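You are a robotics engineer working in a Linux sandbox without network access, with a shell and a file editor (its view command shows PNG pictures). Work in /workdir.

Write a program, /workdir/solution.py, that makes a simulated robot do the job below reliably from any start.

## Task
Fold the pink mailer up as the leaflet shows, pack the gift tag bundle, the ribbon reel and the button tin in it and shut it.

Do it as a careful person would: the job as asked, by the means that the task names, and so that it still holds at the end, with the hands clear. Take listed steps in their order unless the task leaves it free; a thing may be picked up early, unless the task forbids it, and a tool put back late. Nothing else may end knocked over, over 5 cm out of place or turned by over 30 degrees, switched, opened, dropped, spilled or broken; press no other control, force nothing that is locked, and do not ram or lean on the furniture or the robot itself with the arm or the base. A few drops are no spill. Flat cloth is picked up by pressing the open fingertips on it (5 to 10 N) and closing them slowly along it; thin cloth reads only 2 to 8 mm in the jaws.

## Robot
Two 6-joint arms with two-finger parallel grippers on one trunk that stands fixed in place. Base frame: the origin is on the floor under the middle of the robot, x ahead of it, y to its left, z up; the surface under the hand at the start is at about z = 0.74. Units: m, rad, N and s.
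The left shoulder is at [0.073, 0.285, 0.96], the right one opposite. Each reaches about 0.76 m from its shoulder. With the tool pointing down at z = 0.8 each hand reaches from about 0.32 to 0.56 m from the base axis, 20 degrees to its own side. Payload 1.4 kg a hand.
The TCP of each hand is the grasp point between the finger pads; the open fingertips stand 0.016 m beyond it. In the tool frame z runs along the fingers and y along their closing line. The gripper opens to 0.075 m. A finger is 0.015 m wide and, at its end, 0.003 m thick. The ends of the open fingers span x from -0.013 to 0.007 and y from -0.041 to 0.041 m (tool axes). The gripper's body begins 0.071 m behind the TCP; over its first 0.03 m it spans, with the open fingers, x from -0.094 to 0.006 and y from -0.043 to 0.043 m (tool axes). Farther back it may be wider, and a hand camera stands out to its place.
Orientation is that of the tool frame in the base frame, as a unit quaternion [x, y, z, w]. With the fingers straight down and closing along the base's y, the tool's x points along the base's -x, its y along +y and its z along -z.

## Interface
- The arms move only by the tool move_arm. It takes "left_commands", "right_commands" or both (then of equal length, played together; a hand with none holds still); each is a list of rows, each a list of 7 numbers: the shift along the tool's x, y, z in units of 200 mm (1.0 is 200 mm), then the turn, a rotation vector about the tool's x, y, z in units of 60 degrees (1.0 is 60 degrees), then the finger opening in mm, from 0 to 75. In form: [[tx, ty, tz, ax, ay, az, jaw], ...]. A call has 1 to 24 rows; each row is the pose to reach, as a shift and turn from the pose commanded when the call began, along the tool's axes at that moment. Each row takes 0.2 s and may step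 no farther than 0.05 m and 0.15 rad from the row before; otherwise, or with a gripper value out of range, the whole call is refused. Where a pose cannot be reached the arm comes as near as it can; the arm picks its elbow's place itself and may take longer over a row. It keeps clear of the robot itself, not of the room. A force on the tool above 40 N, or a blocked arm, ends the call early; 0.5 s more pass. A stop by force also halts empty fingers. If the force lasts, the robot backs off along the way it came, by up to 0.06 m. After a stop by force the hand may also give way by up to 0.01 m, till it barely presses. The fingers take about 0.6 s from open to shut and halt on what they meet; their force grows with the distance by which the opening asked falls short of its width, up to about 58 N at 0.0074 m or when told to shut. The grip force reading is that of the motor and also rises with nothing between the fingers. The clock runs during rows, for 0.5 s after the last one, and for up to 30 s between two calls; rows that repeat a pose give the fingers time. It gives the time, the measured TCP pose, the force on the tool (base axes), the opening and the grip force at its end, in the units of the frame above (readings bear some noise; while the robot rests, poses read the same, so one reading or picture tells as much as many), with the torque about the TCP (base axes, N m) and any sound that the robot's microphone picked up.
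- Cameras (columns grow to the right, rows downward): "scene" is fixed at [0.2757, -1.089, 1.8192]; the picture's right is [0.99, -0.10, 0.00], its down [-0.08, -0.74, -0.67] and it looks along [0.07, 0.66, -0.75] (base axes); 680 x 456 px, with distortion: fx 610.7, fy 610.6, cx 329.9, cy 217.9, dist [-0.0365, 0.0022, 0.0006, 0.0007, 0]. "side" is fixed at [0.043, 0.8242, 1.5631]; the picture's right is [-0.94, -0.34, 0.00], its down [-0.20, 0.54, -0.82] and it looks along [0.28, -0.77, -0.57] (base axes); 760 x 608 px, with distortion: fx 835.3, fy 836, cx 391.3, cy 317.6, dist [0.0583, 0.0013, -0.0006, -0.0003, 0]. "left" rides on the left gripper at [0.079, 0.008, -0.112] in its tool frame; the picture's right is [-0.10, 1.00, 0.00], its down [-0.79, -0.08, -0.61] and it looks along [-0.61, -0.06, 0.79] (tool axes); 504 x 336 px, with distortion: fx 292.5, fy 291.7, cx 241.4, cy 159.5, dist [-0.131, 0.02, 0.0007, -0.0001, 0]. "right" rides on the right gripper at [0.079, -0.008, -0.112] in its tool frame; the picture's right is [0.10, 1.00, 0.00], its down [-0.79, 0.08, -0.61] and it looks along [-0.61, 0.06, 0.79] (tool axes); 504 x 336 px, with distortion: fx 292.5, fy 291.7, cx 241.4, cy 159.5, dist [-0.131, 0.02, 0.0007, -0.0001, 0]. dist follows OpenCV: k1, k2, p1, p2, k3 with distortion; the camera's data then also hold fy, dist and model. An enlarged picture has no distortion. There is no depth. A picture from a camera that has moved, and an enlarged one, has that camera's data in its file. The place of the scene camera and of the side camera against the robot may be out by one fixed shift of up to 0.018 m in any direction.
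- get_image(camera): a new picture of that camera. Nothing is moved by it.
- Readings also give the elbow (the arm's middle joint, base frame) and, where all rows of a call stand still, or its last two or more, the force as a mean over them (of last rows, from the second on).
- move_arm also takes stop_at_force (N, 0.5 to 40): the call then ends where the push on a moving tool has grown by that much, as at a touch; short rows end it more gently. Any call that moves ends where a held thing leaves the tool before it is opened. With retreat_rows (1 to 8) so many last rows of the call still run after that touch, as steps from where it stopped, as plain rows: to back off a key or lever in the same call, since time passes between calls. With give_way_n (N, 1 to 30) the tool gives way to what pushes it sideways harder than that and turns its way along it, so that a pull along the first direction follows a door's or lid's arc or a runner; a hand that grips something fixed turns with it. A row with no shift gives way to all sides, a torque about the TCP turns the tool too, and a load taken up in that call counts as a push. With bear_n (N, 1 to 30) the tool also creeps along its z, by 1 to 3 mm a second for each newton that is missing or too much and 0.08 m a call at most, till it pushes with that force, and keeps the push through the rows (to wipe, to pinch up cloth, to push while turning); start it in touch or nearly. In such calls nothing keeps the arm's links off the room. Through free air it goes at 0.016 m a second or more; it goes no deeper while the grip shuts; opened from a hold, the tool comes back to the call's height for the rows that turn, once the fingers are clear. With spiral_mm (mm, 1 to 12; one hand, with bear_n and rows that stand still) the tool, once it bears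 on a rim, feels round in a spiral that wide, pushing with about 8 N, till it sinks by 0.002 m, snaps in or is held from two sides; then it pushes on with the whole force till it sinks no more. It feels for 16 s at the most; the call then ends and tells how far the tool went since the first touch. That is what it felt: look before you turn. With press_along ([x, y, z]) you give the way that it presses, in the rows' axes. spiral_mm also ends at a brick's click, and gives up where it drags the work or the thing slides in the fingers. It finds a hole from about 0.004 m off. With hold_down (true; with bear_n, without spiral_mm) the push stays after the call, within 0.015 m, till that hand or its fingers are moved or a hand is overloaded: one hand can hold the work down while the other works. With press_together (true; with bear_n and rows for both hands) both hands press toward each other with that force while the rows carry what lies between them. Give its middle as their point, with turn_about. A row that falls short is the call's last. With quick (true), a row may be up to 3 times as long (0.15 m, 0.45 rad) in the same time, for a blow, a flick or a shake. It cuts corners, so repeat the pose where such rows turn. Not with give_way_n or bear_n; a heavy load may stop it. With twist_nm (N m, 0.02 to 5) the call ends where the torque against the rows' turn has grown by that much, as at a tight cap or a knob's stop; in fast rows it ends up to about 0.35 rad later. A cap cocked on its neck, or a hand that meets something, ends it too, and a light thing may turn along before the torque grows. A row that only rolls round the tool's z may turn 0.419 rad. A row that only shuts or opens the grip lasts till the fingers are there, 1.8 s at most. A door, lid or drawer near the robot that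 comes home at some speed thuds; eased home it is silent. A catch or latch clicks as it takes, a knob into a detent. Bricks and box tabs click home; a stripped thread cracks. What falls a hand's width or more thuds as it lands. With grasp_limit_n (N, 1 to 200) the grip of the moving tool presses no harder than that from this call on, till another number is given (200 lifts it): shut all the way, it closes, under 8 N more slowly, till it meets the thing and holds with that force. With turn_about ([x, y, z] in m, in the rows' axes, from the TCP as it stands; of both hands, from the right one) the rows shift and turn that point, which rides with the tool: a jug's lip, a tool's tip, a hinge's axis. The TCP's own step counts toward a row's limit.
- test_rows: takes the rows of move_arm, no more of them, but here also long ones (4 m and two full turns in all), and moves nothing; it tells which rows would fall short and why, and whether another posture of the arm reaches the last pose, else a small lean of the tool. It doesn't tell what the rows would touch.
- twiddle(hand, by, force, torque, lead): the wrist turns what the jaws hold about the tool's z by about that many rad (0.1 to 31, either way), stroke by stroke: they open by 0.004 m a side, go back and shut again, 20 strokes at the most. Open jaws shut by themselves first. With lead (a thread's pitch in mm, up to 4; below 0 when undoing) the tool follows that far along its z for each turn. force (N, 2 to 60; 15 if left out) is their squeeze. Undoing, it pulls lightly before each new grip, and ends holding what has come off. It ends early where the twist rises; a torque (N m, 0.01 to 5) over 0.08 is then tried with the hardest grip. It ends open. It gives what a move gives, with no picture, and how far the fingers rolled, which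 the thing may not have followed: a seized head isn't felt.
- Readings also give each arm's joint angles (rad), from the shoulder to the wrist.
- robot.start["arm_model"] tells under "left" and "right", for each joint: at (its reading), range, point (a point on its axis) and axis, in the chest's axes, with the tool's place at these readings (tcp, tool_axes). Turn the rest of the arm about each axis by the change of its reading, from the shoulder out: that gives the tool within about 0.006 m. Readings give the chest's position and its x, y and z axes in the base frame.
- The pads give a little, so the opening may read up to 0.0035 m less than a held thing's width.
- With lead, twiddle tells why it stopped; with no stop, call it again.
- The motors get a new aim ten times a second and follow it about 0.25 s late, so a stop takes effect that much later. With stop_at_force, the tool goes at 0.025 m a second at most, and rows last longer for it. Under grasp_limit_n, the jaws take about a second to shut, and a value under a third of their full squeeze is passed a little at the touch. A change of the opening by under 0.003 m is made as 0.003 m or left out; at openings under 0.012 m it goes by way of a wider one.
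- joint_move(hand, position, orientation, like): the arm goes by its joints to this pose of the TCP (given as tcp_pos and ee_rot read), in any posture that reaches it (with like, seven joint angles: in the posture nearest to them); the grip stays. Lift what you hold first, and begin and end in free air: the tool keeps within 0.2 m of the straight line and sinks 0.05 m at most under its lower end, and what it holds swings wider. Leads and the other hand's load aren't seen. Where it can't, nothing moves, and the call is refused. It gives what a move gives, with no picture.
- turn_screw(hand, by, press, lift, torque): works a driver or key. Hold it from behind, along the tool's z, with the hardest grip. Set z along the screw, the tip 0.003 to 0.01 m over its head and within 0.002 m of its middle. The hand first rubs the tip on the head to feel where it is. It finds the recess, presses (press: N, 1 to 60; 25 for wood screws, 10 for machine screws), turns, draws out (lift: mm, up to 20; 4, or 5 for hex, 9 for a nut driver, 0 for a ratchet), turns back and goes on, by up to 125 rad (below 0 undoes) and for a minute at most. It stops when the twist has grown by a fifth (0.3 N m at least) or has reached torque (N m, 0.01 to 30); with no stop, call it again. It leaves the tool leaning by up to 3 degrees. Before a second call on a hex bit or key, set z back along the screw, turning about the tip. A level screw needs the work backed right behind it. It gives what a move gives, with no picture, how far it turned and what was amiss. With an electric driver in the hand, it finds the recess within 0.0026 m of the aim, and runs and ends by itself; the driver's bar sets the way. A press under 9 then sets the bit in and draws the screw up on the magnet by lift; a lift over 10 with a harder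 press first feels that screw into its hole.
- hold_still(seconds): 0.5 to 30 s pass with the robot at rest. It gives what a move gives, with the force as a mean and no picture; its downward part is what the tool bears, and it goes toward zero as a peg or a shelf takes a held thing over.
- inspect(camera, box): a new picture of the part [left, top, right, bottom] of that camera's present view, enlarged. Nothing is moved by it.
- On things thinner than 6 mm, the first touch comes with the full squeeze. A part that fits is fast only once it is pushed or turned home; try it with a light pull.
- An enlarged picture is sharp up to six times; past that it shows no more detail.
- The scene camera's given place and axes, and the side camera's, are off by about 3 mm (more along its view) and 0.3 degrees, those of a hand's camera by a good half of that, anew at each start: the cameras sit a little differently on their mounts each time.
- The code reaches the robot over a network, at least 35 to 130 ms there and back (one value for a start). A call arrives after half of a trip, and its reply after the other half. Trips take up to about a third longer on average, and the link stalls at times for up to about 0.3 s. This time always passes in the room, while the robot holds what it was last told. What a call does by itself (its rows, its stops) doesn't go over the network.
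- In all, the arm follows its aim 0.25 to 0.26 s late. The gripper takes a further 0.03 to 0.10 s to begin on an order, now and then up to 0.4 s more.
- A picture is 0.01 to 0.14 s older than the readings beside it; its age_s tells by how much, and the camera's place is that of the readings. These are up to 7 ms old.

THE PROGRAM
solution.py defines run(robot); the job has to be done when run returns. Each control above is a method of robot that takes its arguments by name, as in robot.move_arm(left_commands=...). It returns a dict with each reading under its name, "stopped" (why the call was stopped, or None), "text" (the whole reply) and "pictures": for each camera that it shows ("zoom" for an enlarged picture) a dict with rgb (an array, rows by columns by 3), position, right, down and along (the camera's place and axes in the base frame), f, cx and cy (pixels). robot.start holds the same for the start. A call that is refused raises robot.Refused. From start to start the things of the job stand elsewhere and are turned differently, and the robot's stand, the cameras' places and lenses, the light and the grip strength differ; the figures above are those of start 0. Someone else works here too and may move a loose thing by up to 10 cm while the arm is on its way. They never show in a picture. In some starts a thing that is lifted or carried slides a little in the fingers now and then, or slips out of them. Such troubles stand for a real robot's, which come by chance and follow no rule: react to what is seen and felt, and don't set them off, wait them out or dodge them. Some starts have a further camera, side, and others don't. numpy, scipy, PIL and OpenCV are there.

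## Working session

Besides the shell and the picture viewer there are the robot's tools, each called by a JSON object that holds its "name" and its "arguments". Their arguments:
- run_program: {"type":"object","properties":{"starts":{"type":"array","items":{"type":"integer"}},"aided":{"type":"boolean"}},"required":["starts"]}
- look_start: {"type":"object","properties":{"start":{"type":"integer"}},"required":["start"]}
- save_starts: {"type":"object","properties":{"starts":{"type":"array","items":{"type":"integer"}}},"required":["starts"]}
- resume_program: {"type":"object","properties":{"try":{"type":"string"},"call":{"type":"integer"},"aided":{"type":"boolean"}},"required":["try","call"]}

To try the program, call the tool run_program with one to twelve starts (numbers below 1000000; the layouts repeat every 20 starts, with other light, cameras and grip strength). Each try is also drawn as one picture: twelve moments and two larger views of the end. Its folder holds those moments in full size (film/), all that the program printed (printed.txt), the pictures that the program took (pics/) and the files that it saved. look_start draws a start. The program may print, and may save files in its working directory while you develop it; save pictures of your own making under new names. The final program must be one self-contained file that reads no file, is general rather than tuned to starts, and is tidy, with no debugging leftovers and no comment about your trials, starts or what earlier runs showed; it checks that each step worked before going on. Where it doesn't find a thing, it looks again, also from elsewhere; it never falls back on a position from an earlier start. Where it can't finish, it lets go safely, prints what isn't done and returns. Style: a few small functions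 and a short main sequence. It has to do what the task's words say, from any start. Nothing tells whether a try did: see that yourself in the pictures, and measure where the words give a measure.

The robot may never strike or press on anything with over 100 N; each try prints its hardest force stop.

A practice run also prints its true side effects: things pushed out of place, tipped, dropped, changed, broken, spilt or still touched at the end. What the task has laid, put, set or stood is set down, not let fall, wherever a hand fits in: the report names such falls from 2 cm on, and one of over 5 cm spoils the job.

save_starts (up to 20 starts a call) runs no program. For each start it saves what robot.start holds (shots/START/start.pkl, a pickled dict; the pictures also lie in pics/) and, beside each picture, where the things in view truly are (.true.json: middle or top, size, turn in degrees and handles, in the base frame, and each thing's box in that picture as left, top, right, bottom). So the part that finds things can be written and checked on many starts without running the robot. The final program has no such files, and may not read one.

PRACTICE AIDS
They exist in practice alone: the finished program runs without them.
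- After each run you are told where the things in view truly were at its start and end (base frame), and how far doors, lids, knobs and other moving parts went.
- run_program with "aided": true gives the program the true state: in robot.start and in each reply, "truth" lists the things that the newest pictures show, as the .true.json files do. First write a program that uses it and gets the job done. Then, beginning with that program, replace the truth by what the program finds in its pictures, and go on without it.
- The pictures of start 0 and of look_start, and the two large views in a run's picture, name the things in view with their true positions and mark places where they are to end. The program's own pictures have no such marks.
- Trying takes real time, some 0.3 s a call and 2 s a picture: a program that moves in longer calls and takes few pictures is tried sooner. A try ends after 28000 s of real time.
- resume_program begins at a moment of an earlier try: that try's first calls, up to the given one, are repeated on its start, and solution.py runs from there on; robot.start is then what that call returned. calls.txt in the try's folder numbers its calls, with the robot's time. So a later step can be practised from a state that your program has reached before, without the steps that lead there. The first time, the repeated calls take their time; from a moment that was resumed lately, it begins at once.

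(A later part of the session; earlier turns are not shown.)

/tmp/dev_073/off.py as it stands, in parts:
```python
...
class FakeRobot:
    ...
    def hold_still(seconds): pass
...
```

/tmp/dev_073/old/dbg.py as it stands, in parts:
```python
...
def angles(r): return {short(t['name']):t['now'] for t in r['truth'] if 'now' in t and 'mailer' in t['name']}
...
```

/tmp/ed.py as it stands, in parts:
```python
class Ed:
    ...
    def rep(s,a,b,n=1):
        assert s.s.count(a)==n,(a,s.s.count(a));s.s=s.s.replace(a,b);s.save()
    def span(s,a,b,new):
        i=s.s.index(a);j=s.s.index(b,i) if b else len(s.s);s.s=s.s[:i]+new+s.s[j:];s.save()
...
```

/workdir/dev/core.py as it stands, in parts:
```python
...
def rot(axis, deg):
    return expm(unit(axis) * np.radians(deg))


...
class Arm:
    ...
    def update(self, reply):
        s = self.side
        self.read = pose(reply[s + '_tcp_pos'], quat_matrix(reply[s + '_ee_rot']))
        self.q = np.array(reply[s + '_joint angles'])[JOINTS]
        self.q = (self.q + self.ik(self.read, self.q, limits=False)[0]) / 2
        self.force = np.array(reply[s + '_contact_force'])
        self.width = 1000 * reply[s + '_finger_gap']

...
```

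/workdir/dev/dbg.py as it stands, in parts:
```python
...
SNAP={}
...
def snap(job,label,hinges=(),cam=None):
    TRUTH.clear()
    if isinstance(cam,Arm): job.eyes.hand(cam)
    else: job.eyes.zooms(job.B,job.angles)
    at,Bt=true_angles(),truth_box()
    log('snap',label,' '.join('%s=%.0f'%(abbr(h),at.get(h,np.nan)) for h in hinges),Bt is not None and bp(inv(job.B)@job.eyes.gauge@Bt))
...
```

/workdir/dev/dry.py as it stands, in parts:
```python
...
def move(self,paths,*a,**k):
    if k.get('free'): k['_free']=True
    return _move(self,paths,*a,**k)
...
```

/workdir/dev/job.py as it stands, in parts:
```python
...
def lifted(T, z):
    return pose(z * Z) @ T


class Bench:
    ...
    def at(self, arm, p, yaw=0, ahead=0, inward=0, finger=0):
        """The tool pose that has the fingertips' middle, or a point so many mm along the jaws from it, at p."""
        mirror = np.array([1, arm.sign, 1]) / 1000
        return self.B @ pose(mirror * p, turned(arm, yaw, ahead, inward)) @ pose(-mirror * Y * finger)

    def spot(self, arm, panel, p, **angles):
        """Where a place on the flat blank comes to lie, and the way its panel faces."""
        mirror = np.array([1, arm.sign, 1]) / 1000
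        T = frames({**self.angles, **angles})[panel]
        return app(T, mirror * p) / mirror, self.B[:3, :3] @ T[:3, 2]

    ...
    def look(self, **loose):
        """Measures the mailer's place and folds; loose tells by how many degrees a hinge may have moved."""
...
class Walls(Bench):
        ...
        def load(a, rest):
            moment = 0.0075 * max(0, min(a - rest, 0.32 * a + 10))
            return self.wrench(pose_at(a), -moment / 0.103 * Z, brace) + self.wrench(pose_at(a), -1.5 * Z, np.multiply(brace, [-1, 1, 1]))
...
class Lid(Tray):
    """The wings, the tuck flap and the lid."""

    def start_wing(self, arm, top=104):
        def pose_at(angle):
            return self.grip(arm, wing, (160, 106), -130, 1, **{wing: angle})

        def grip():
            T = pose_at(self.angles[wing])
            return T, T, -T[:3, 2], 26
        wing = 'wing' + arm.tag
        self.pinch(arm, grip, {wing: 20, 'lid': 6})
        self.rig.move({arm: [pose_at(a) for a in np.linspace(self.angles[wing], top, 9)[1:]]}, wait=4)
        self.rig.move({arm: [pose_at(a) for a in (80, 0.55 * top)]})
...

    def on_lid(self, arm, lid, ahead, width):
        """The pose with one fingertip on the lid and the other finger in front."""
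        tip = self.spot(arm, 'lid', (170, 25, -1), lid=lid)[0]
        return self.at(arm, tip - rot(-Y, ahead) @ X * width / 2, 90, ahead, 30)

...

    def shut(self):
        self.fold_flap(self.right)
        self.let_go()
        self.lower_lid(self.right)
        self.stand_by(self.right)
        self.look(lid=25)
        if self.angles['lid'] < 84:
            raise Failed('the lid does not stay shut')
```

```bash
cd /workdir/runs; sed -n 1,400p 075_start67/log.txt | cut -c1-170 | sed -n 3,32p; echo; awk '$1>=279 && $1<=312' 075_start74/log.txt | cut -c1-170; echo;  awk '$1>=271 && $1<=312' 075_start64/log.txt | grep '~fold_side\|STOP\|HEARD' | head -30| cut -c1-170
```

```text
  26 thing find tag 0.72 False (649.0 14.0 -175) z8
  26 thing find reel 0.79 False (337.0 -422.0 146) z8
  26 thing find tin 0.93 (471.0 -518.0 0.0) (465.0 -520.0 70) z8
  31 thing find tag 0.83 (620.0 42.0 -177.0) (649.0 14.0 -175) z8
  31 thing find reel 0.80 False (337.0 -422.0 146) z8
  36 thing find reel 0.80 (342.0 -421.0 0.0) (337.0 -422.0 146) z8
  37 ~shove:1338 L (100 305 67) e(-9 3 -12) F(-1 -1 2) w60.4
  38 thing sight tag 0.84 (647.0 20.0 -177.0) (649.0 14.0 -175) z8
  43 thing find tag 0.71 False (649.0 14.0 -175) z8
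  43 thing find reel 0.80 False (337.0 -422.0 146) z8
  43 thing find tin 0.93 (471.0 -518.0 0.0) (465.0 -520.0 70) z8
  48 thing find tag 0.82 (621.0 40.0 -174.0) (649.0 14.0 -175) z8
  48 thing find reel 0.80 False (337.0 -422.0 146) z8
  53 thing find reel 0.80 (342.0 -421.0 0.0) (337.0 -422.0 146) z8
  54 ~shove:1338 L (104 303 71) e(-7 2 -8) F(1 -1 2) w60.4
  55 thing sight tag 0.84 (647.0 21.0 -177.0) (649.0 14.0 -175) z8
  60 thing find tag 0.71 False (649.0 14.0 -175) z8
  60 thing find reel 0.79 False (337.0 -422.0 146) z8
  60 thing find tin 0.93 (471.0 -518.0 0.0) (465.0 -520.0 70) z8
  65 thing find tag 0.83 (622.0 39.0 -177.0) (649.0 14.0 -175) z8
  65 thing find reel 0.80 False (337.0 -422.0 146) z8
  70 thing find reel 0.80 (341.0 -421.0 0.0) (337.0 -422.0 146) z8
  71 ~shove:1338 L (105 303 68) e(-6 3 -11) F(0 -2 1) w60.4
  72 thing sight tag 0.83 (648.0 21.0 -177.0) (649.0 14.0 -175) z8
  77 thing find tag 0.71 False (649.0 14.0 -175) z8
  77 thing find reel 0.80 False (337.0 -422.0 146) z8
  77 thing find tin 0.93 (471.0 -518.0 0.0) (465.0 -520.0 70) z8
  82 thing find tag 0.82 (621.0 39.0 -177.0) (649.0 14.0 -175) z8
  82 thing find reel 0.80 False (337.0 -422.0 146) z8
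  87 thing find reel 0.80 (341.0 -421.0 0.0) (337.0 -422.0 146) z8

 279 look right_back/look (412.9 -2.8 -0.6) err(0.5 -0.9 0.2) back=88/89 wL=-4/-16
 280 ~fold_side:1161 R (-23 -233 19) e(5 -1 -6) F(1 -2 4) w0.0
 281 ~fold_side:1161 R (-21 -200 2) e(7 -10 -6) F(4 -8 -0) w0.0
 282 ~fold_side:1161 R (-15 -192 8) e(-0 -5 -6) F(-5 -1 4) w0.0
 284 ~fold_side:1162 R (1 -70 24) e(5 8 -2) F(-4 -3 3) w46.2
 285 STOP lock_tab/roll stopped in row 6 (right hand): the held thing left the tool;
 286 ~fold_side:1168 R (0 -88 8) e(6 2 -3) F(3 5 -8) w9.2
 286 ~fold_side:1168 R (0 -88 8) e(6 2 -3) F(3 5 -8) w9.2
 287 ~fold_side:1168 R (-1 -89 8) e(5 1 -2) F(1 1 -2) w9.0
 288 ~fold_side:1168 R (-5 -89 8) e(1 1 -1) F(-3 -3 1) w9.2
 289 ~fold_side:1168 R (-8 -89 6) e(-2 1 -3) F(5 4 6) w9.2
 290 ~fold_side:1168 R (-5 -90 8) e(1 0 -1) F(-2 -1 -5) w9.2
 291 ~fold_side:1168 R (-5 -90 8) e(1 -0 -1) F(1 1 -3) w24.4
 292 ~fold_side:1168 R (-4 -88 9) e(2 1 -2) F(6 6 -1) w10.4
 293 ~fold_side:1168 R (-4 -90 8) e(2 -0 -3) F(4 5 -1) w9.0
 294 ~fold_side:1168 R (-7 -90 8) e(-1 -1 -1) F(-4 -5 1) w9.0
 295 ~fold_side:1168 R (-9 -90 6) e(-3 -0 -3) F(0 0 6) w9.0
 296 ~fold_side:1168 R (-6 -90 8) e(-0 -1 -1) F(3 3 -5) w9.0
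 297 ~fold_side:1168 R (-6 -88 9) e(0 1 -0) F(3 2 -2) w24.1
 298 ~fold_side:1168 R (-3 -88 11) e(3 1 0) F(5 4 0) w10.4
 299 ~fold_side:1168 R (-3 -89 11) e(3 1 0) F(5 4 0) w9.0
 300 ~fold_side:1168 R (-5 -88 9) e(1 1 0) F(-5 -4 2) w9.0
 301 ~fold_side:1168 R (-6 -89 8) e(-0 1 -1) F(2 2 8) w9.0
 302 ~fold_side:1168 R (-4 -89 10) e(2 0 1) F(2 1 -0) w9.0
 303 ~fold_side:1168 R (-4 -88 10) e(2 1 1) F(2 1 0) w24.1
 304 ~fold_side:1169 R (-3 -87 94) e(3 3 0) F(-1 0 -3) w24.1
 309 look fold_side/look (413.6 -0.9 -0.4) err(1.2 1.1 0.4) back=81/83 wL=-5/-16 oR=52/? tR=44/37 iR=64/71
 309 CK ck3_309 fold_side t=441
 310 ~fold_side:1159 R (81 -100 75) e(-2 -0 -4) F(10 -1 -4) w0.0
 311 ~fold_side:1159 R (53 -102 86) e(7 -2 0) F(9 -2 -3) w0.0
 312 ~fold_side:1159 R (43 -184 83) e(1 1 -2) F(8 -2 -4) w0.0

 284 ~fold_side:1164 R (-5 -185 108) e(1 0 3) F(1 -1 3) w35.3
 286 ~fold_side:1165 R (-16 -86 13) e(-13 -8 -12) F(-5 -4 2) w45.4
 287 HEARD lock_tab/roll heard click
 287 ~fold_side:1168 R (-9 -90 8) e(-3 0 -2) F(4 7 -3) w9.5
 288 ~fold_side:1168 R (-8 -89 8) e(-2 0 -2) F(3 5 -0) w9.0
 289 ~fold_side:1168 R (-10 -89 8) e(-4 1 -1) F(-5 -4 1) w9.2
 290 ~fold_side:1168 R (-11 -92 6) e(-5 -2 -3) F(-4 -1 11) w9.2
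 291 ~fold_side:1168 R (-9 -90 8) e(-3 -0 -1) F(-2 -1 0) w9.2
 292 ~fold_side:1168 R (-6 -90 9) e(0 -1 0) F(-3 -1 0) w24.4
 293 ~fold_side:1169 R (-3 -88 97) e(3 1 3) F(0 -1 -4) w24.4
 294 ~fold_side:1173 R (-3 -89 69) e(-3 -3 -3) F(0 2 3) w0.0
 295 ~fold_side:1173 R (3 -83 73) e(3 2 1) F(-1 -0 -4) w0.0
 296 ~fold_side:1173 R (-1 -85 71) e(-1 0 -1) F(1 0 -4) w0.0
 297 ~fold_side:1173 R (1 -85 61) e(1 1 2) F(0 1 5) w0.0
 298 ~fold_side:1173 R (-0 -86 57) e(-0 -0 0) F(-2 -0 18) w0.0
 299 ~fold_side:1173 R (6 -82 115) e(6 4 5) F(-1 -0 -4) w0.0
```

View /workdir/runs/075_start67/film.png

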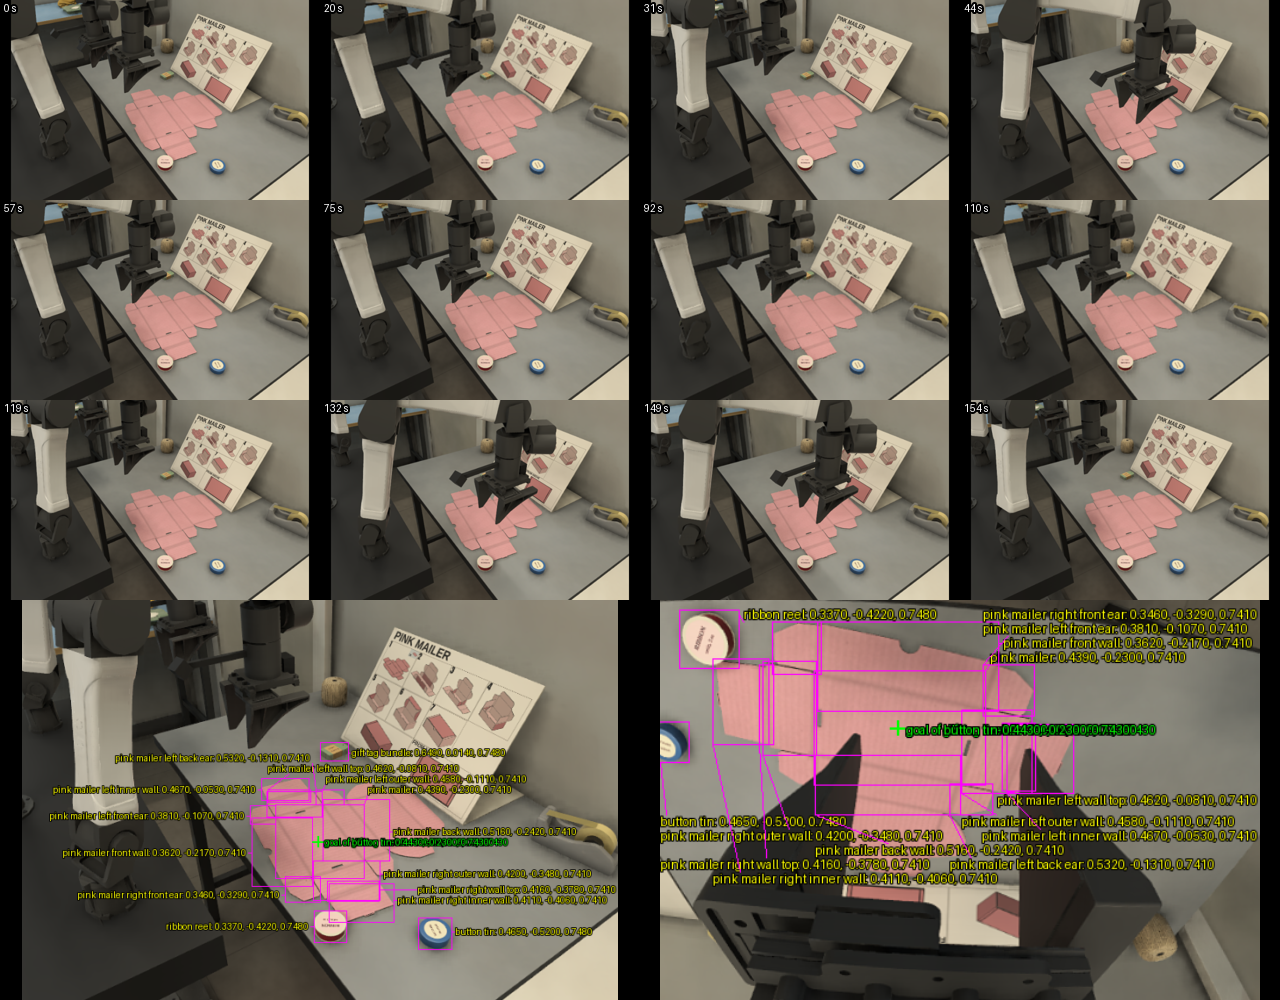

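```bash
cd /workdir/runs; ls -d 07* | tr '\n' ' '; echo; for d in 073_* 074_* 075_*; do if grep -q "fold_side" $d/log.txt; then echo "== $d"; awk '/CK ck3.*fold the side/{f=1} /CK ck4/{f=0} f' $d/log.txt | grep 'look fold_side\|HEARD\|STOP\|look fold_sides\|look right_back\|FAILED' | cut -c1-150 | sed 's/err([^)]*)//; s/stopped in row//' ; fi; done
```

```text
070_start6 071_start13 072_start1 073_start20 073_start21 073_start22 073_start24 073_start26 073_start27 073_start29 073_start33 073_start35 073_start38 074_start40 074_start42 074_start45 074_start46 074_start47 074_start49 074_start53 074_start55 074_start57 074_start58 075_start61 075_start62 075_start63 075_start64 075_start67 075_start68 075_start70 075_start71 075_start72 075_start74 075_start78 075_start79 
== 073_start20
== 073_start21
== 073_start26
== 073_start29
== 073_start33
== 073_start35
== 074_start40
 255 look right_back/look (423.5 -0.9 -0.1)  back=89/90 feR=101/93
 269 STOP lock_tab/roll  6 (right hand): the held thing left the tool;
 277 HEARD fold_side/lock_tab heard click
 299 look fold_side/look (425.8 -2.9 -0.8)  back=88/89 oR=90/? tR=85/? iR=89/89
 339 STOP lock_tab/roll  6 (left hand): the held thing left the tool; 
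 347 HEARD fold_side/lock_tab heard click
 370 look fold_side/look (421.7 2.2 0.5)  back=89/89 oL=89/? tL=70/90 iL=71/90
== 074_start45
 256 look right_back/look (416.9 4.1 0.2)  back=89/89
 270 STOP lock_tab/roll  6 (right hand): the held thing left the tool;
 310 look fold_side/look (415.2 2.1 0.0)  back=84/85 oR=82/? tR=82/? iR=83/103
 353 look fold_side/look (414.3 2.4 -0.2)  back=84/84 oR=86/? tR=80/? iR=85/101
 380 HEARD fold_side/lock_tab heard click
 395 look fold_side/look (414.5 1.9 0.0)  back=88/88 oR=89/? tR=88/? iR=89/85
 427 STOP lock_tab/roll  6 (left hand): the held thing left the tool; 
 435 HEARD fold_side/lock_tab heard click
 449 look fold_side/look (414.5 -1.3 0.1)  back=89/89 oL=89/? tL=82/? iL=89/96
== 074_start46
 251 look right_back/look (416.9 0.8 -0.5)  back=89/90
 265 STOP lock_tab/roll  6 (right hand): the held thing left the tool;
 273 HEARD fold_side/lock_tab heard click
 295 look fold_side/look (419.7 2.2 -0.3)  back=87/88 oR=102/? tR=113/? iR=114/98
 335 STOP lock_tab/roll  6 (left hand): the held thing left the tool; 
 343 HEARD fold_side/lock_tab heard click
 365 look fold_side/look (419.6 -0.1 0.3)  back=88/89 oL=88/? tL=84/83 iL=89/96 tR=90/81 iR=90/98
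== 074_start49
 354 look right_back/look (435.2 1.0 -0.2)  back=89/90 feR=98/91
 368 STOP lock_tab/roll  6 (right hand): the held thing left the tool;
 387 HEARD lock_tab/roll heard click
 414 look fold_side/look (432.1 1.1 0.0)  back=88/89 oR=88/? tR=90/? iR=90/84
 446 STOP lock_tab/roll  6 (left hand): the held thing left the tool; 
 454 HEARD fold_side/lock_tab heard click
 469 look fold_side/look (432.1 -1.6 0.3)  back=89/89 oL=89/? tL=78/? iL=88/98
== 074_start53
 267 look right_back/look (418.7 2.5 -0.2)  back=89/89
 281 STOP lock_tab/roll  6 (right hand): the held thing left the tool;
 289 HEARD fold_side/lock_tab heard click
 312 look fold_side/look (419.3 4.5 0.6)  back=88/89 oR=89/? tR=90/? iR=90/85
 344 STOP lock_tab/roll  6 (left hand): the held thing left the tool; 
 352 HEARD fold_side/lock_tab heard click
 364 look fold_side/look (420.4 -0.9 0.2)  back=89/89 oL=89/? tL=81/? iL=88/95
== 074_start55
 410 look right_back/look (416.0 1.5 -0.5)  back=90/90
 424 STOP lock_tab/roll  6 (right hand): the held thing left the tool;
 432 HEARD fold_side/lock_tab heard click
 455 look fold_side/look (415.7 2.5 0.1)  back=88/89 oR=87/? tR=68/? iR=72/89
 487 STOP lock_tab/roll  6 (left hand): the held thing left the tool; 
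 495 HEARD fold_side/lock_tab heard click
 510 look fold_side/look (418.7 0.7 0.4)  back=89/89 oL=95/? tL=119/? iL=122/96
== 074_start57
 219 look right_back/look (419.3 -0.6 -0.4)  back=89/90
 233 STOP lock_tab/roll  6 (right hand): the held thing left the tool;
 241 HEARD fold_side/lock_tab heard click
 263 look fold_side/look (420.8 1.6 0.2)  back=88/89 oR=89/? tR=91/? iR=90/98
 303 STOP lock_tab/roll  6 (left hand): the held thing left the tool; 
 311 HEARD fold_side/lock_tab heard click
 325 look fold_side/look (419.7 -1.8 -0.2)  back=89/89 oL=86/? tL=64/? iL=66/98 tR=90/81 iR=90/98
== 075_start61
 228 look right_back/look (421.7 -1.2 -0.4)  back=89/89
 234 STOP lock_tab/roll  6 (right hand): the held thing left the tool;
 250 HEARD fold_side/lock_tab heard click
 273 look fold_side/look (419.2 -0.2 -0.1)  back=88/88 oR=89/? tR=87/89 iR=90/90
 297 STOP lock_tab/roll  6 (left hand): the held thing left the tool; 
 301 HEARD fold_side/lock_tab heard click
 324 look fold_side/look (420.1 0.2 0.9)  back=89/89 oL=89/90 tL=82/82 iL=89/98
== 075_start64
 245 look right_back/look (420.2 -1.5 -0.4)  back=89/89 feR=101/95
 251 STOP lock_tab/roll  6 (right hand): the held thing left the tool;
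 283 look fold_side/look (420.7 -0.6 0.4)  back=84/84 oR=87/? tR=70/? iR=73/100
 287 HEARD lock_tab/roll heard click
 304 look fold_side/look (420.2 -0.3 0.4)  back=89/88 oR=89/? tR=84/? iR=87/85
 331 HEARD fold_side/lock_tab heard click
 345 look fold_side/look (421.4 0.0 -0.3)  back=89/89 oL=89/? tL=82/? iL=88/86
== 075_start68
 238 look right_back/look (417.9 2.3 0.1)  back=88/89
 244 STOP lock_tab/roll  6 (right hand): the held thing left the tool;
 248 HEARD fold_side/lock_tab heard click
 271 look fold_side/look (416.4 3.0 0.6)  back=87/89 oR=89/? tR=91/? iR=90/98
 295 STOP lock_tab/roll  6 (left hand): the held thing left the tool; 
 299 HEARD fold_side/lock_tab heard click
 314 look fold_side/look (420.3 -0.9 0.3)  back=89/89 oL=87/? tL=68/? iL=71/98 tR=90/81 iR=90/98
== 075_start70
 421 look right_back/look (413.5 -0.1 -0.5)  back=89/90 feL=101/94
 427 STOP lock_tab/roll  6 (right hand): the held thing left the tool;
 431 HEARD fold_side/lock_tab heard click
 453 look fold_side/look (414.1 1.8 0.0)  back=87/88 feL=101/94 oR=88/? tR=85/95 iR=89/84
 477 STOP lock_tab/roll  6 (left hand): the held thing left the tool; 
 481 HEARD fold_side/lock_tab heard click
 496 look fold_side/look (411.0 -1.8 0.3)  back=89/89 oL=89/? tL=89/? iL=90/99
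== 075_start71
 278 look right_back/look (419.6 1.0 -0.8)  back=89/90 feR=98/91
 284 STOP lock_tab/roll  6 (right hand): the held thing left the tool;
 288 HEARD fold_side/lock_tab heard click
 303 look fold_side/look (421.2 1.8 0.1)  back=88/88 oR=88/? tR=86/? iR=89/?
 327 STOP lock_tab/roll  6 (left hand): the held thing left the tool; 
 331 HEARD fold_side/lock_tab heard click
 354 look fold_side/look (420.4 -0.4 -0.4)  back=89/89 oL=86/? tL=63/91 iL=63/88 tR=90/80 iR=90/99
== 075_start72
 258 look right_back/look (417.8 0.8 -0.7)  back=90/90
 264 STOP lock_tab/roll  6 (right hand): the held thing left the tool;
 268 HEARD fold_side/lock_tab heard click
 291 look fold_side/look (416.5 4.0 0.1)  back=88/88 oR=90/? tR=86/? iR=89/84
 315 STOP lock_tab/roll  6 (left hand): the held thing left the tool; 
 319 HEARD fold_side/lock_tab heard click
 334 look fold_side/look (423.4 -0.4 -0.3)  back=89/89 oL=89/? tL=70/? iL=70/97
== 075_start74
 279 look right_back/look (412.9 -2.8 -0.6)  back=88/89 wL=-4/-16
 285 STOP lock_tab/roll  6 (right hand): the held thing left the tool;
 309 look fold_side/look (413.6 -0.9 -0.4)  back=81/83 wL=-5/-16 oR=52/? tR=44/37 iR=64/71
 317 look right_back/look (413.9 0.0 -0.5)  back=88/89 wL=-6/-16 tR=44/37 iR=64/71
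 330 STOP lock_tab/roll  6 (right hand): the held thing left the tool;
 331 STOP lock_tab/roll  1 (right hand): the held thing left the tool;
 332 STOP lock_tab/roll  1 (right hand): the held thing left the tool;
 344 look fold_side/look (419.8 -0.2 -0.6)  back=86/87 wL=-7/-16 oR=51/? tR=42/29 iR=66/78
 353 STOP fold_side/lock_tab  2 (right hand): the held thing left the tool;
 355 STOP lock_tab/roll  6 (right hand): the held thing left the tool;
 367 look fold_side/look (423.6 3.7 0.8)  back=87/89 wL=-8/-16 oR=52/? tR=45/28 iR=66/82
 369 FAILED the right side wall does not lock @ fold_sides t=531 real=1260 feL=95 front=90 oL=0 beL=74 tL=0 back=89 tR=28 lid=-1 wL=-16 iL=0 iR=82 wR=
```

```bash
cd /workdir/dev; cat mont.py; cat > lk.py <<'E'
# python3 lk.py out.png run/lookNNNN ... : montage of the pictures of looks
import pickle,sys,cv2,numpy as np,glob
rows=[]
for f in sys.argv[2:]:
    d=pickle.load(open(glob.glob('/workdir/runs/'+f+'*.pkl')[0],'rb'))
    ims=[cv2.imdecode(c['jpg'],1)[...,::-1] for c in d['cams']]
    ims=[cv2.resize(i,(int(i.shape[1]*330/i.shape[0]),330)) for i in ims]
    r=np.hstack(ims).copy();cv2.putText(r,f,(3,14),0,.5,(0,255,255),1);rows.append(r)
W=max(r.shape[1] for r in rows)
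cv2.imwrite(sys.argv[1],np.vstack([np.pad(r,((0,0),(0,W-r.shape[1]),(0,0))) for r in rows]))
E
python3 lk.py /tmp/a.png 075_start74/look0279 075_start74/look0309 075_start74/look0367; grep -n "beR\|feR" ../runs/075_start74/log.txt | cut -c1-170 | tail
```

```text
import sys,cv2,numpy as np
def mont(files,out,cols,scale=1.0,labels=None):
    ims=[cv2.imread(f) if isinstance(f,str) else f for f in files]
    h=max(i.shape[0] for i in ims);w=max(i.shape[1] for i in ims)
    rows=(len(ims)+cols-1)//cols
    M=np.zeros((rows*h,cols*w,3),np.uint8)
    for k,i in enumerate(ims):
        i=i.copy()
        if labels: cv2.putText(i,str(labels[k]),(5,20),0,0.7,(0,255,255),2)
        M[k//cols*h:k//cols*h+i.shape[0],k%cols*w:k%cols*w+i.shape[1]]=i
    M=cv2.resize(M,None,fx=scale,fy=scale,interpolation=cv2.INTER_AREA)
    cv2.imwrite(out,M)
if __name__=='__main__':
    mont(sys.argv[4:],sys.argv[1],int(sys.argv[2]),float(sys.argv[3]),[f.split('/')[-1][:-4] for f in sys.argv[4:]])
33: 169 look fold_front/look (408.7 -13.2 18.2) err(4.3 2.7 1.0) front=91/86 back=22/26 feL=-28/-27 feR=-29/-27
36: 187 look fold_back/look (401.3 -27.1 21.8) moved(-9.8 -11.4 3.7) err(-0.2 -0.1 0.6) front=89/? back=87/? beL=-11/-10 wL=-1/-16 beR=-21/-20
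45: 271 look fold/look (413.5 -2.6 -0.4) err(0.1 -0.7 0.4) back=78/79 wL=-4/-16 feR=106/93 beR=90/?
```

View /tmp/a.png

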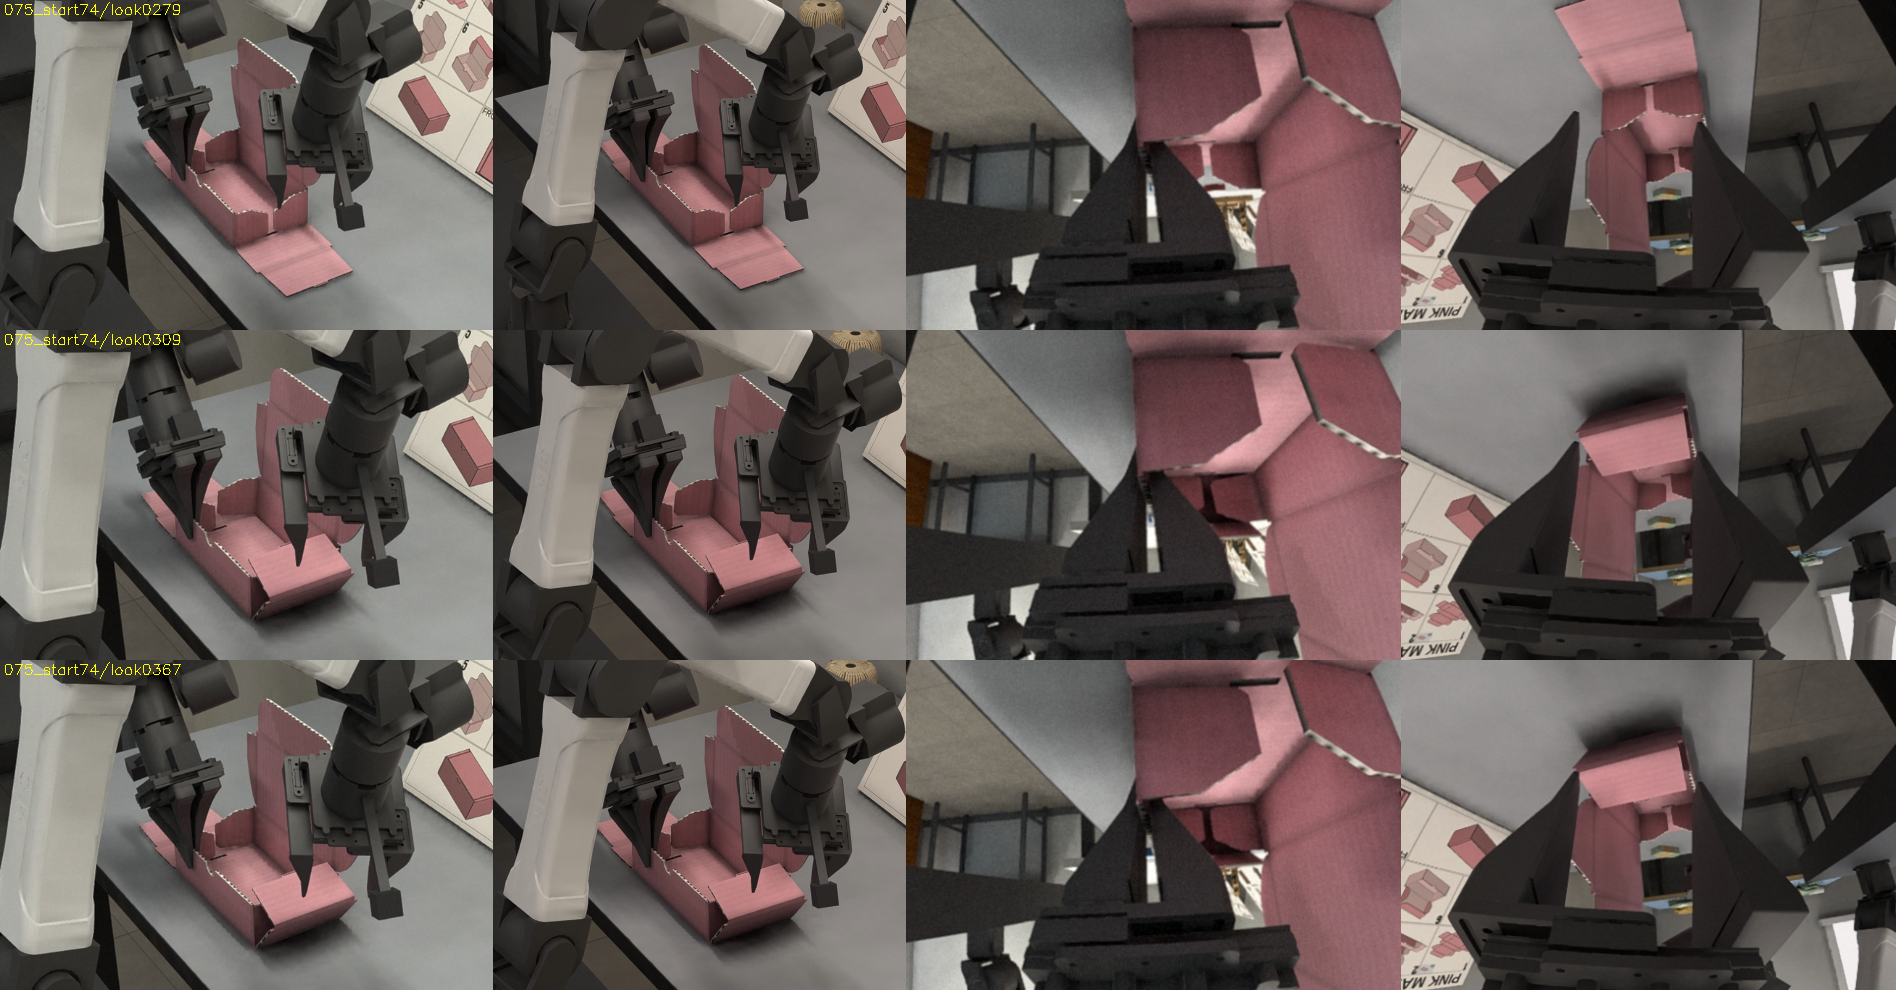

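```bash
cd /workdir/runs; for s in 64 68; do echo == $s; awk '/CK ck6/{f=1} f' 075_start$s/log.txt | cut -c1-150 | sed 's/err([^)]*)//' | grep -v '^ *[0-9]* ~fold_flap' | tail -22; done; sed -n 1,60p /workdir/runs/061_start1/printed.txt | cut -c1-170
```

```text
== 64
 558 snap fold_flap lid=-1 flap=-0 (0.5 2.0 -0.5)
 561 snap fold_flap lid=-2 flap=0 (0.5 2.0 -0.5)
 561 pinched fold_flap/start_flap R (59 -39 176) e(3 1 -0) F(11 3 2) w2.2
 565 snap fold_flap lid=-12 flap=92 (-0.5 1.0 0.5)
 568 snap fold_flap lid=-1 flap=54 (0.5 1.0 0.5)
 571 snap fold_flap lid=-1 flap=50 (0.5 1.0 0.5)
 574 snap fold_flap lid=-1 flap=50 (0.5 1.0 0.5)
 577 snap fold_flap lid=-1 flap=50 (0.0 1.1 0.2)
 580 snap fold_flap lid=4 flap=134 (0.0 1.1 -0.8)
 583 CK ck6_583 lower_lid t=755
 584 ~lower_lid:1287 R (-11 -31 94) e(1 -6 -2) F(1 -1 6) w30.2
 586 snap lower_lid lid=33 flap=145 (-20.5 -5.7 1.7)
 590 look lower_lid/look (417.4 -8.5 1.7) moved(-8.9 -4.7 1.7)  lid=35/33 flap=145/145
 591 ~lower_lid:1292 R (-14 -22 75) e(29 3 25) F(-1 -2 18) w58.5
 593 snap lower_lid lid=30 flap=94 (-21.5 1.8 -2.0)
 594 ~lower_lid:1293 R (-16 -27 69) e(27 -2 20) F(-1 -1 22) w58.5
 596 snap lower_lid lid=29 flap=99 (-21.5 1.8 -2.0)
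 597 ~lower_lid:1294 R (-40 -27 141) e(3 -2 1) F(-1 -0 -4) w58.0
 599 snap lower_lid lid=15 flap=82 (-46.6 -0.3 -3.0)
 612 look shut/look (372.3 -14.3 0.9) moved(-45.2 -4.5 -0.9)  lid=88/? flap=90/82
 612 CK ck7_612 end t=771
 614 done t=771 real=1785 wR=94 wL=91 tR=93 oR=90 tL=93 iR=86 feR=89 oL=90 iL=86 feL=89 flap=82 base=0
== 68
 521 snap fold_flap lid=-2 flap=-0 (-0.2 1.4 0.6)
 524 snap fold_flap lid=-2 flap=-1 (1.8 0.4 0.6)
 524 pinched fold_flap/start_flap R (53 -41 176) e(-4 -1 -0) F(-8 -2 -6) w2.2
 528 snap fold_flap lid=-10 flap=90 (0.8 1.4 0.6)
 531 snap fold_flap lid=2 flap=50 (0.8 1.4 0.6)
 534 snap fold_flap lid=2 flap=50 (0.8 1.4 0.6)
 537 snap fold_flap lid=2 flap=50 (0.8 1.4 0.6)
 540 snap fold_flap lid=2 flap=50 (-1.7 0.3 -0.3)
 543 snap fold_flap lid=3 flap=132 (-1.7 0.3 -0.3)
 546 CK ck6_546 lower_lid t=733
 547 ~lower_lid:1287 R (-12 -30 94) e(-0 -5 -1) F(-0 -1 8) w31.3
 549 snap lower_lid lid=33 flap=144 (-19.5 -6.0 2.1)
 553 look lower_lid/look (419.8 -9.2 1.8) moved(-8.0 -5.6 1.4)  lid=34/33 flap=144/144 tL=90/81 iL=90/98 tR=90/81 iR=90/98
 554 ~lower_lid:1292 R (-9 -18 73) e(35 7 24) F(0 -4 13) w56.7
 556 snap lower_lid lid=32 flap=111 (-12.5 1.8 -1.3)
 557 ~lower_lid:1293 R (-14 -21 68) e(30 4 20) F(1 -3 18) w57.0
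 559 snap lower_lid lid=32 flap=110 (-12.5 1.8 -1.3)
 560 ~lower_lid:1294 R (-40 -27 141) e(4 -2 2) F(0 -1 -5) w59.1
 562 snap lower_lid lid=15 flap=82 (-43.6 -4.5 -3.3)
 575 look shut/look (378.0 -18.3 0.2) moved(-42.1 -7.8 -1.6)  lid=101/? flap=90/83 tL=90/81 iL=90/98 tR=90/81 iR=90/98
 575 CK ck7_575 end t=750
 577 done t=750 real=1712 wR=96 tR=81 wL=89 oR=90 iR=98 feR=89 tL=81 oL=90 iL=98 feL=89 flap=83 base=0sed: can't read /workdir/runs/061_start1/printed.txt: No such file or directory
```

```bash
cd /workdir/dev; python3 lk.py /tmp/a.png $(cd ../runs; ls 075_start64/look05[4-9]*.pkl | tail -2 | sed 's/.pkl//') $(cd ../runs; ls 075_start64/look06*.pkl | sed 's/.pkl//'); ls ../runs/075_start64/look0[56]*
```

```text
../runs/075_start64/look0502.pkl
../runs/075_start64/look0513.pkl
../runs/075_start64/look0549.pkl
../runs/075_start64/look0590.pkl
../runs/075_start64/look0612.pkl
```

View /tmp/a.png

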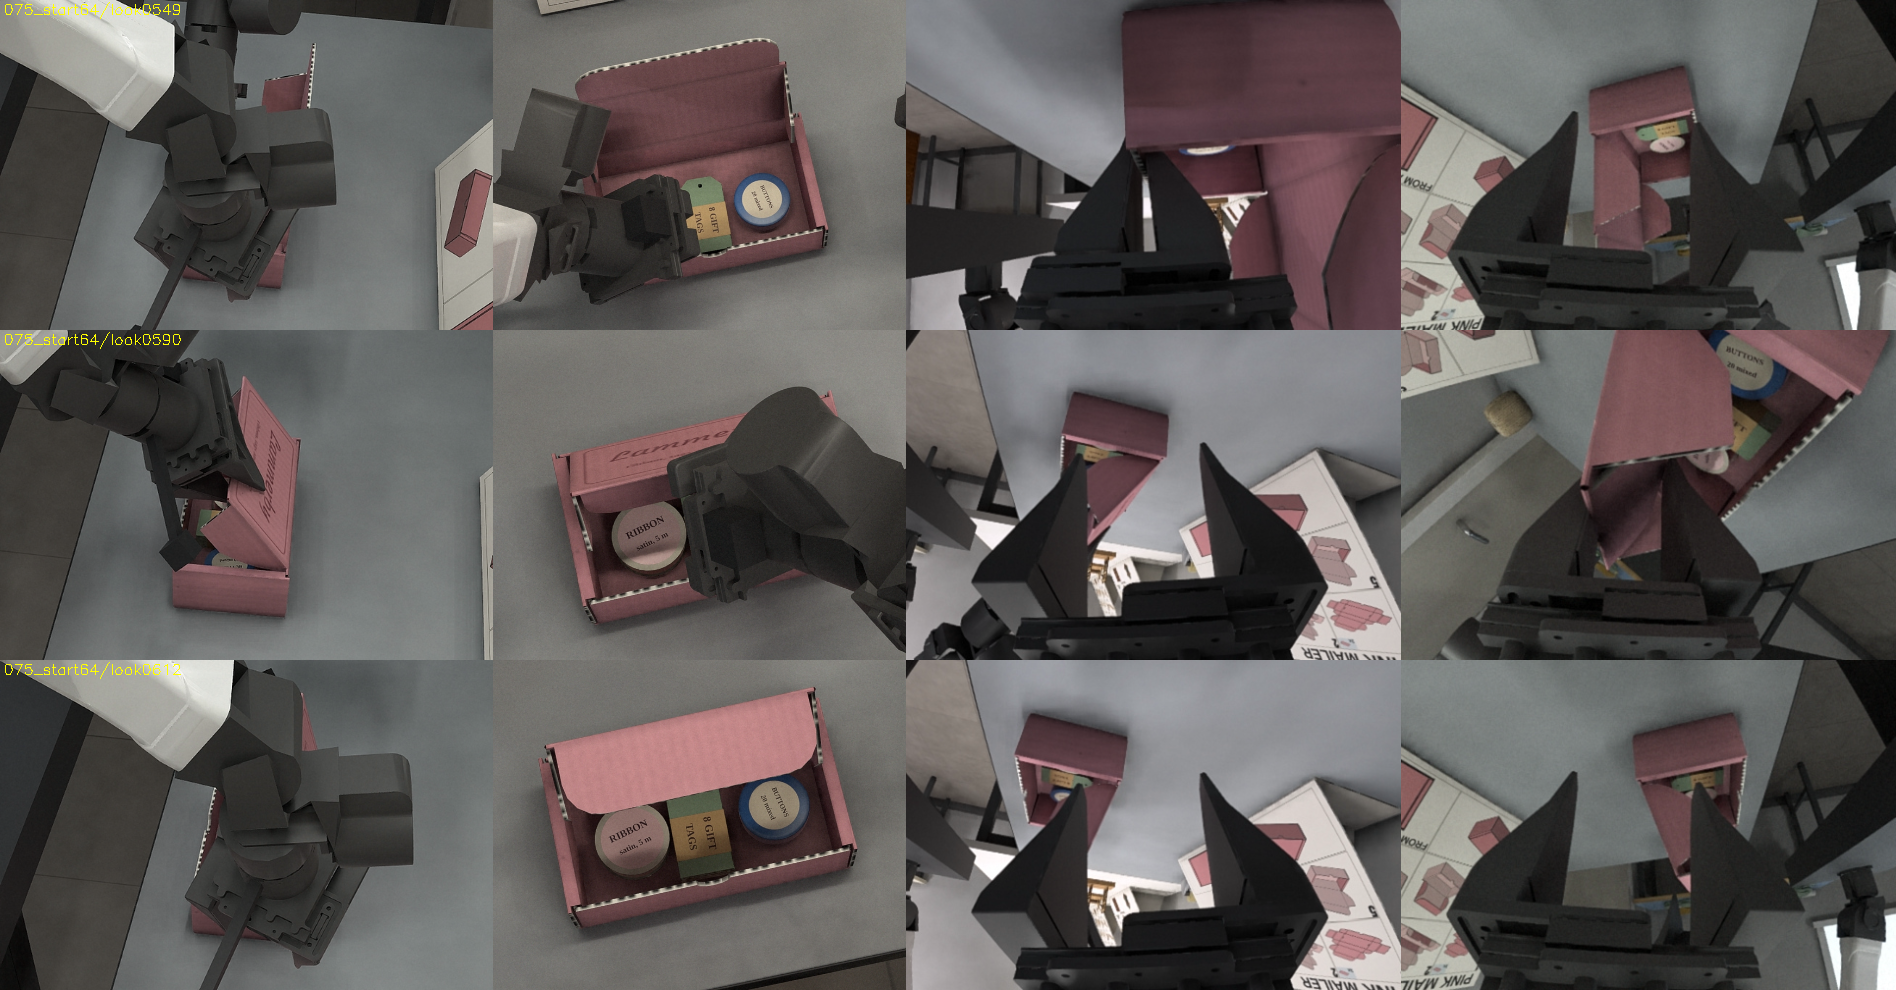

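```bash
cd /workdir/dev; cat ed.py; cp job.py /tmp/job_075.py; python3 - <<'E'
from ed import Ed
e=Ed('job.py')
e.span("    def on_lid(self, arm, lid, ahead, width):","    def shut(self):",'''    def on_lid(self, arm, lid, r, ahead, width):
        """The pose with one fingertip on the lid, r mm from its hinge, and the other finger in front."""
        tip = self.spot(arm, 'lid', (104.7 + r, 25, -1), lid=lid)[0]
        return self.at(arm, tip - rot(-Y, ahead) @ X * width / 2, 90, ahead, 30)

    def swing(self, arm, top):
        """Swings the lid on between the fingers; bearing down keeps the mailer from sliding."""
        keys = [[np.interp(a, self.SWING[:, 0], k) for k in self.SWING.T] for a in np.linspace(self.angles['lid'], top, 6)[1:]]
        self.rig.move({arm: [self.on_lid(arm, *k[:4]) for k in keys]}, jaw={arm: [k[3] for k in keys]},
                      push={arm: [self.B[:3, :3] @ [-k[4], 0, -k[5]] for k in keys]}, step=0.006)
        self.angles['lid'] = top
        self.look(lid=10, flap=10)

    def lower_lid(self, arm):
        """Swings the lid down between the fingers, lets the flap in behind the front wall and presses it home."""
        rig = self.rig
        rig.move({arm: arm.goal}, push={arm: -6 * Z})
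        for top in (25, 45, 60, 72):
            self.swing(arm, top)
        if self.angles['lid'] < 64:
            self.swing(arm, 72)
        keys = np.array([(75, 66, 14, 46), (83, 66, 10, 58), (92, 66, 10, 58)])
        rig.move({arm: [self.on_lid(arm, *k) for k in keys]}, jaw={arm: keys[:, 3]}, push={arm: -4.5 * Z}, step=0.005)
        rig.move({arm: arm.goal}, push={arm: -12 * Z}, wait=4)
        rig.move({arm: [lifted(arm.goal, z) for z in (0, 0.015, 0.09)]}, step=0.015)
        self.angles.update(lid=90, flap=90, wingL=90, wingR=90)

''')
e.rep('''    """The wings, the tuck flap and the lid."""
''','''    """The wings, the tuck flap and the lid."""

    # The lid's angle, the rear fingertip's distance from the hinge, the tool's lean ahead, the opening, and the push forward and down.
    SWING = np.array([(0, 76, 0, 30, 1.5, 7), (15, 76, 15, 30, 0.5, 7), (40, 76, 40, 30, 0, 5.5), (50, 71, 40, 30, 0, 5), (60, 66, 38, 31, 0, 4.5), (72, 66, 28, 33, 0, 4.5)])
''')
E
cat > x3.py <<'E'
TRACE|={'lower_lid','fold_flap'}
SNAP.update(lower_lid=('lid','flap','wingL','wingR','base'))
_shut=Lid.shut
def shut(self):
    try: _shut(self)
    finally:
        self.rig.robot.hold_still(seconds=10);snap(self,'end',('lid','flap','wingL','wingR','base'))
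Lid.shut=shut
E
./mk.sh x3.py; grep -n "def swing" -A3 job.py | head -5; python3 dry.py 0.655 2>&1 | grep -i "lid\|swing\|flap\|FAIL\|Error"
```

```text
class Ed:
    def __init__(s,f): s.p='/workdir/dev/'+f;s.s=open(s.p).read()
    def rep(s,a,b,n=1):
        assert s.s.count(a)==n,(a,s.s.count(a));s.s=s.s.replace(a,b);s.save()
    def span(s,a,b,new):
        i=s.s.index(a);j=s.s.index(b,i) if b else len(s.s);s.s=s.s[:i]+new+s.s[j:];s.save()
    def save(s): open(s.p,'w').write(s.s)
515:    def swing(self, arm, top):
516-        """Swings the lid on between the fingers; bearing down keeps the mailer from sliding."""
517-        keys = [[np.interp(a, self.SWING[:, 0], k) for k in self.SWING.T] for a in np.linspace(self.angles['lid'], top, 6)[1:]]
518-        self.rig.move({arm: [self.on_lid(arm, *k[:4]) for k in keys]}, jaw={arm: [k[3] for k in keys]},
seat_tab                   arms=13(finger/finger) box=9(Lfinger:flap)
put_in                     boxrail=10(Rrail:wingL [-3. 46.  6.]) boxj5=13(Rj5:flap [ -3. -45.   6.]) boxfinger=3(Rfinger:wingL [-3. 46.  6.])
start_flap                 arms=3(finger/finger)
fold_flap                  arms=12(j5/finger) joint=9(RJ4)
```

{"name": "resume_program", "arguments": {"try": "075_start64", "call": 549, "aided": true}}

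```text
start 64: the program ran to its end; ended at 800 s after 84 calls; force stops 0; side effects: mailer lid is still touched; mailer flap is still touched; picture: runs/076_start64/film.png
truly, at the start (base frame, m): pink mailer middle [0.348, -0.109, 0.741], turned -94.0 degrees; gift tag bundle middle [0.567, 0.125, 0.748], turned 178.0 degrees; pink mailer inside top [0.352, -0.11, 0.743], turned -94.0 degrees; ribbon reel middle [0.42, -0.372, 0.748], turned -167.0 degrees; button tin middle [0.452, -0.49, 0.748], turned 101.0 degrees; cage door middle [0.383, -0.793, 0.8], turned -90.0 degrees; cage side middle [0.443, -0.793, 0.8], turned -90.0 degrees; cage side middle [0.503, -0.793, 0.8], turned -90.0 degrees; slotted stand middle [0.473, -0.793, 0.749], turned -90.0 degrees; pink mailer left inner wall middle [0.362, 0.069, 0.741], turned to -0.0 degrees (shut 90.0, open 0.0); pink mailer left wall top middle [0.36, 0.04, 0.741], turned to -0.0 degrees (shut 90.0, open 0.0); pink mailer right inner wall middle [0.335, -0.288, 0.741], turned to 0.0 degrees (shut 90.0, open 0.0); cage side middle [0.563, -0.793, 0.8], turned -90.0 degrees; pink mailer left front ear middle [0.28, 0.008, 0.741], turned to -0.0 degrees (shut 90.0, open 0.0); pink mailer left outer wall middle [0.357, 0.01, 0.741], turned to -0.0 degrees (shut 90.0, open 0.0); pink mailer right wall top middle [0.337, -0.259, 0.741], turned to -0.0 degrees (shut 90.0, open 0.0)
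truly, at the end (base frame, m): pink mailer middle [0.226, -0.073, 0.738], turned -76.0 degrees; gift tag bundle middle [0.214, -0.075, 0.747], turned -167.0 degrees; pink mailer inside top [0.229, -0.072, 0.741], turned -76.0 degrees; ribbon reel middle [0.204, -0.03, 0.745], turned -61.0 degrees; button tin middle [0.231, -0.126, 0.749], turned -154.0 degrees; pink mailer lid middle [0.242, -0.066, 0.842], turned to 18.8 degrees (shut 90.0, open 0.0); pink mailer right lid wing middle [0.245, -0.149, 0.836], turned to 94.3 degrees (shut 90.0, open 0.0); pink mailer tuck flap middle [0.215, -0.072, 0.863], turned to 142.3 degrees (shut 90.0, open 0.0); pink mailer right wall top middle [0.239, -0.161, 0.793], turned to 93.2 degrees (shut 90.0, open 0.0); pink mailer back wall middle [0.27, -0.061, 0.772], turned to 91.4 degrees (shut 90.0, open 0.0); pink mailer right inner wall middle [0.242, -0.157, 0.768], turned to 86.0 degrees (shut 90.0, open 0.0); pink mailer right outer wall middle [0.244, -0.164, 0.768], turned to 89.5 degrees (shut 90.0, open 0.0); pink mailer front wall middle [0.172, -0.086, 0.757], turned to 90.1 degrees (shut 90.0, open 0.0); pink mailer left lid wing middle [0.207, 0.009, 0.831], turned to 91.4 degrees (shut 90.0, open 0.0); pink mailer left wall top middle [0.196, 0.014, 0.788], turned to 93.1 degrees (shut 90.0, open 0.0); pink mailer left inner wall middle [0.201, 0.01, 0.763], turned to 86.1 degrees (shut 90.0, open 0.0)
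truly, parts that move: pink mailer left inner wall turns from 90 (shut) to 0 (open) degrees: -0 at the start, -1.1 to 108.5 on the way, 86.1 at the end; pink mailer left wall top turns from 90 (shut) to 0 (open) degrees: -0 at the start, -1.3 to 99.2 on the way, 93.1 at the end; pink mailer right inner wall turns from 90 (shut) to 0 (open) degrees: 0 at the start, -0.1 to 109.7 on the way, 86 at the end; pink mailer left front ear turns from 90 (shut) to 0 (open) degrees: -0 at the start, -51.4 to 159.3 on the way, 89.4 at the end; pink mailer left outer wall turns from 90 (shut) to 0 (open) degrees: -0 at the start, -0 to 90.5 on the way, 89.5 at the end; pink mailer right wall top turns from 90 (shut) to 0 (open) degrees: -0 at the start, -0 to 94.9 on the way, 93.2 at the end; pink mailer right outer wall turns from 90 (shut) to 0 (open) degrees: -0 at the start, -0.2 to 90.6 on the way, 89.5 at the end; pink mailer right front ear turns from 90 (shut) to 0 (open) degrees: -0 at the start, -51.4 to 160.6 on the way, 89.4 at the end
FAILED a move was cut short @ shut/shut/lower_lid/swing/move/play
```

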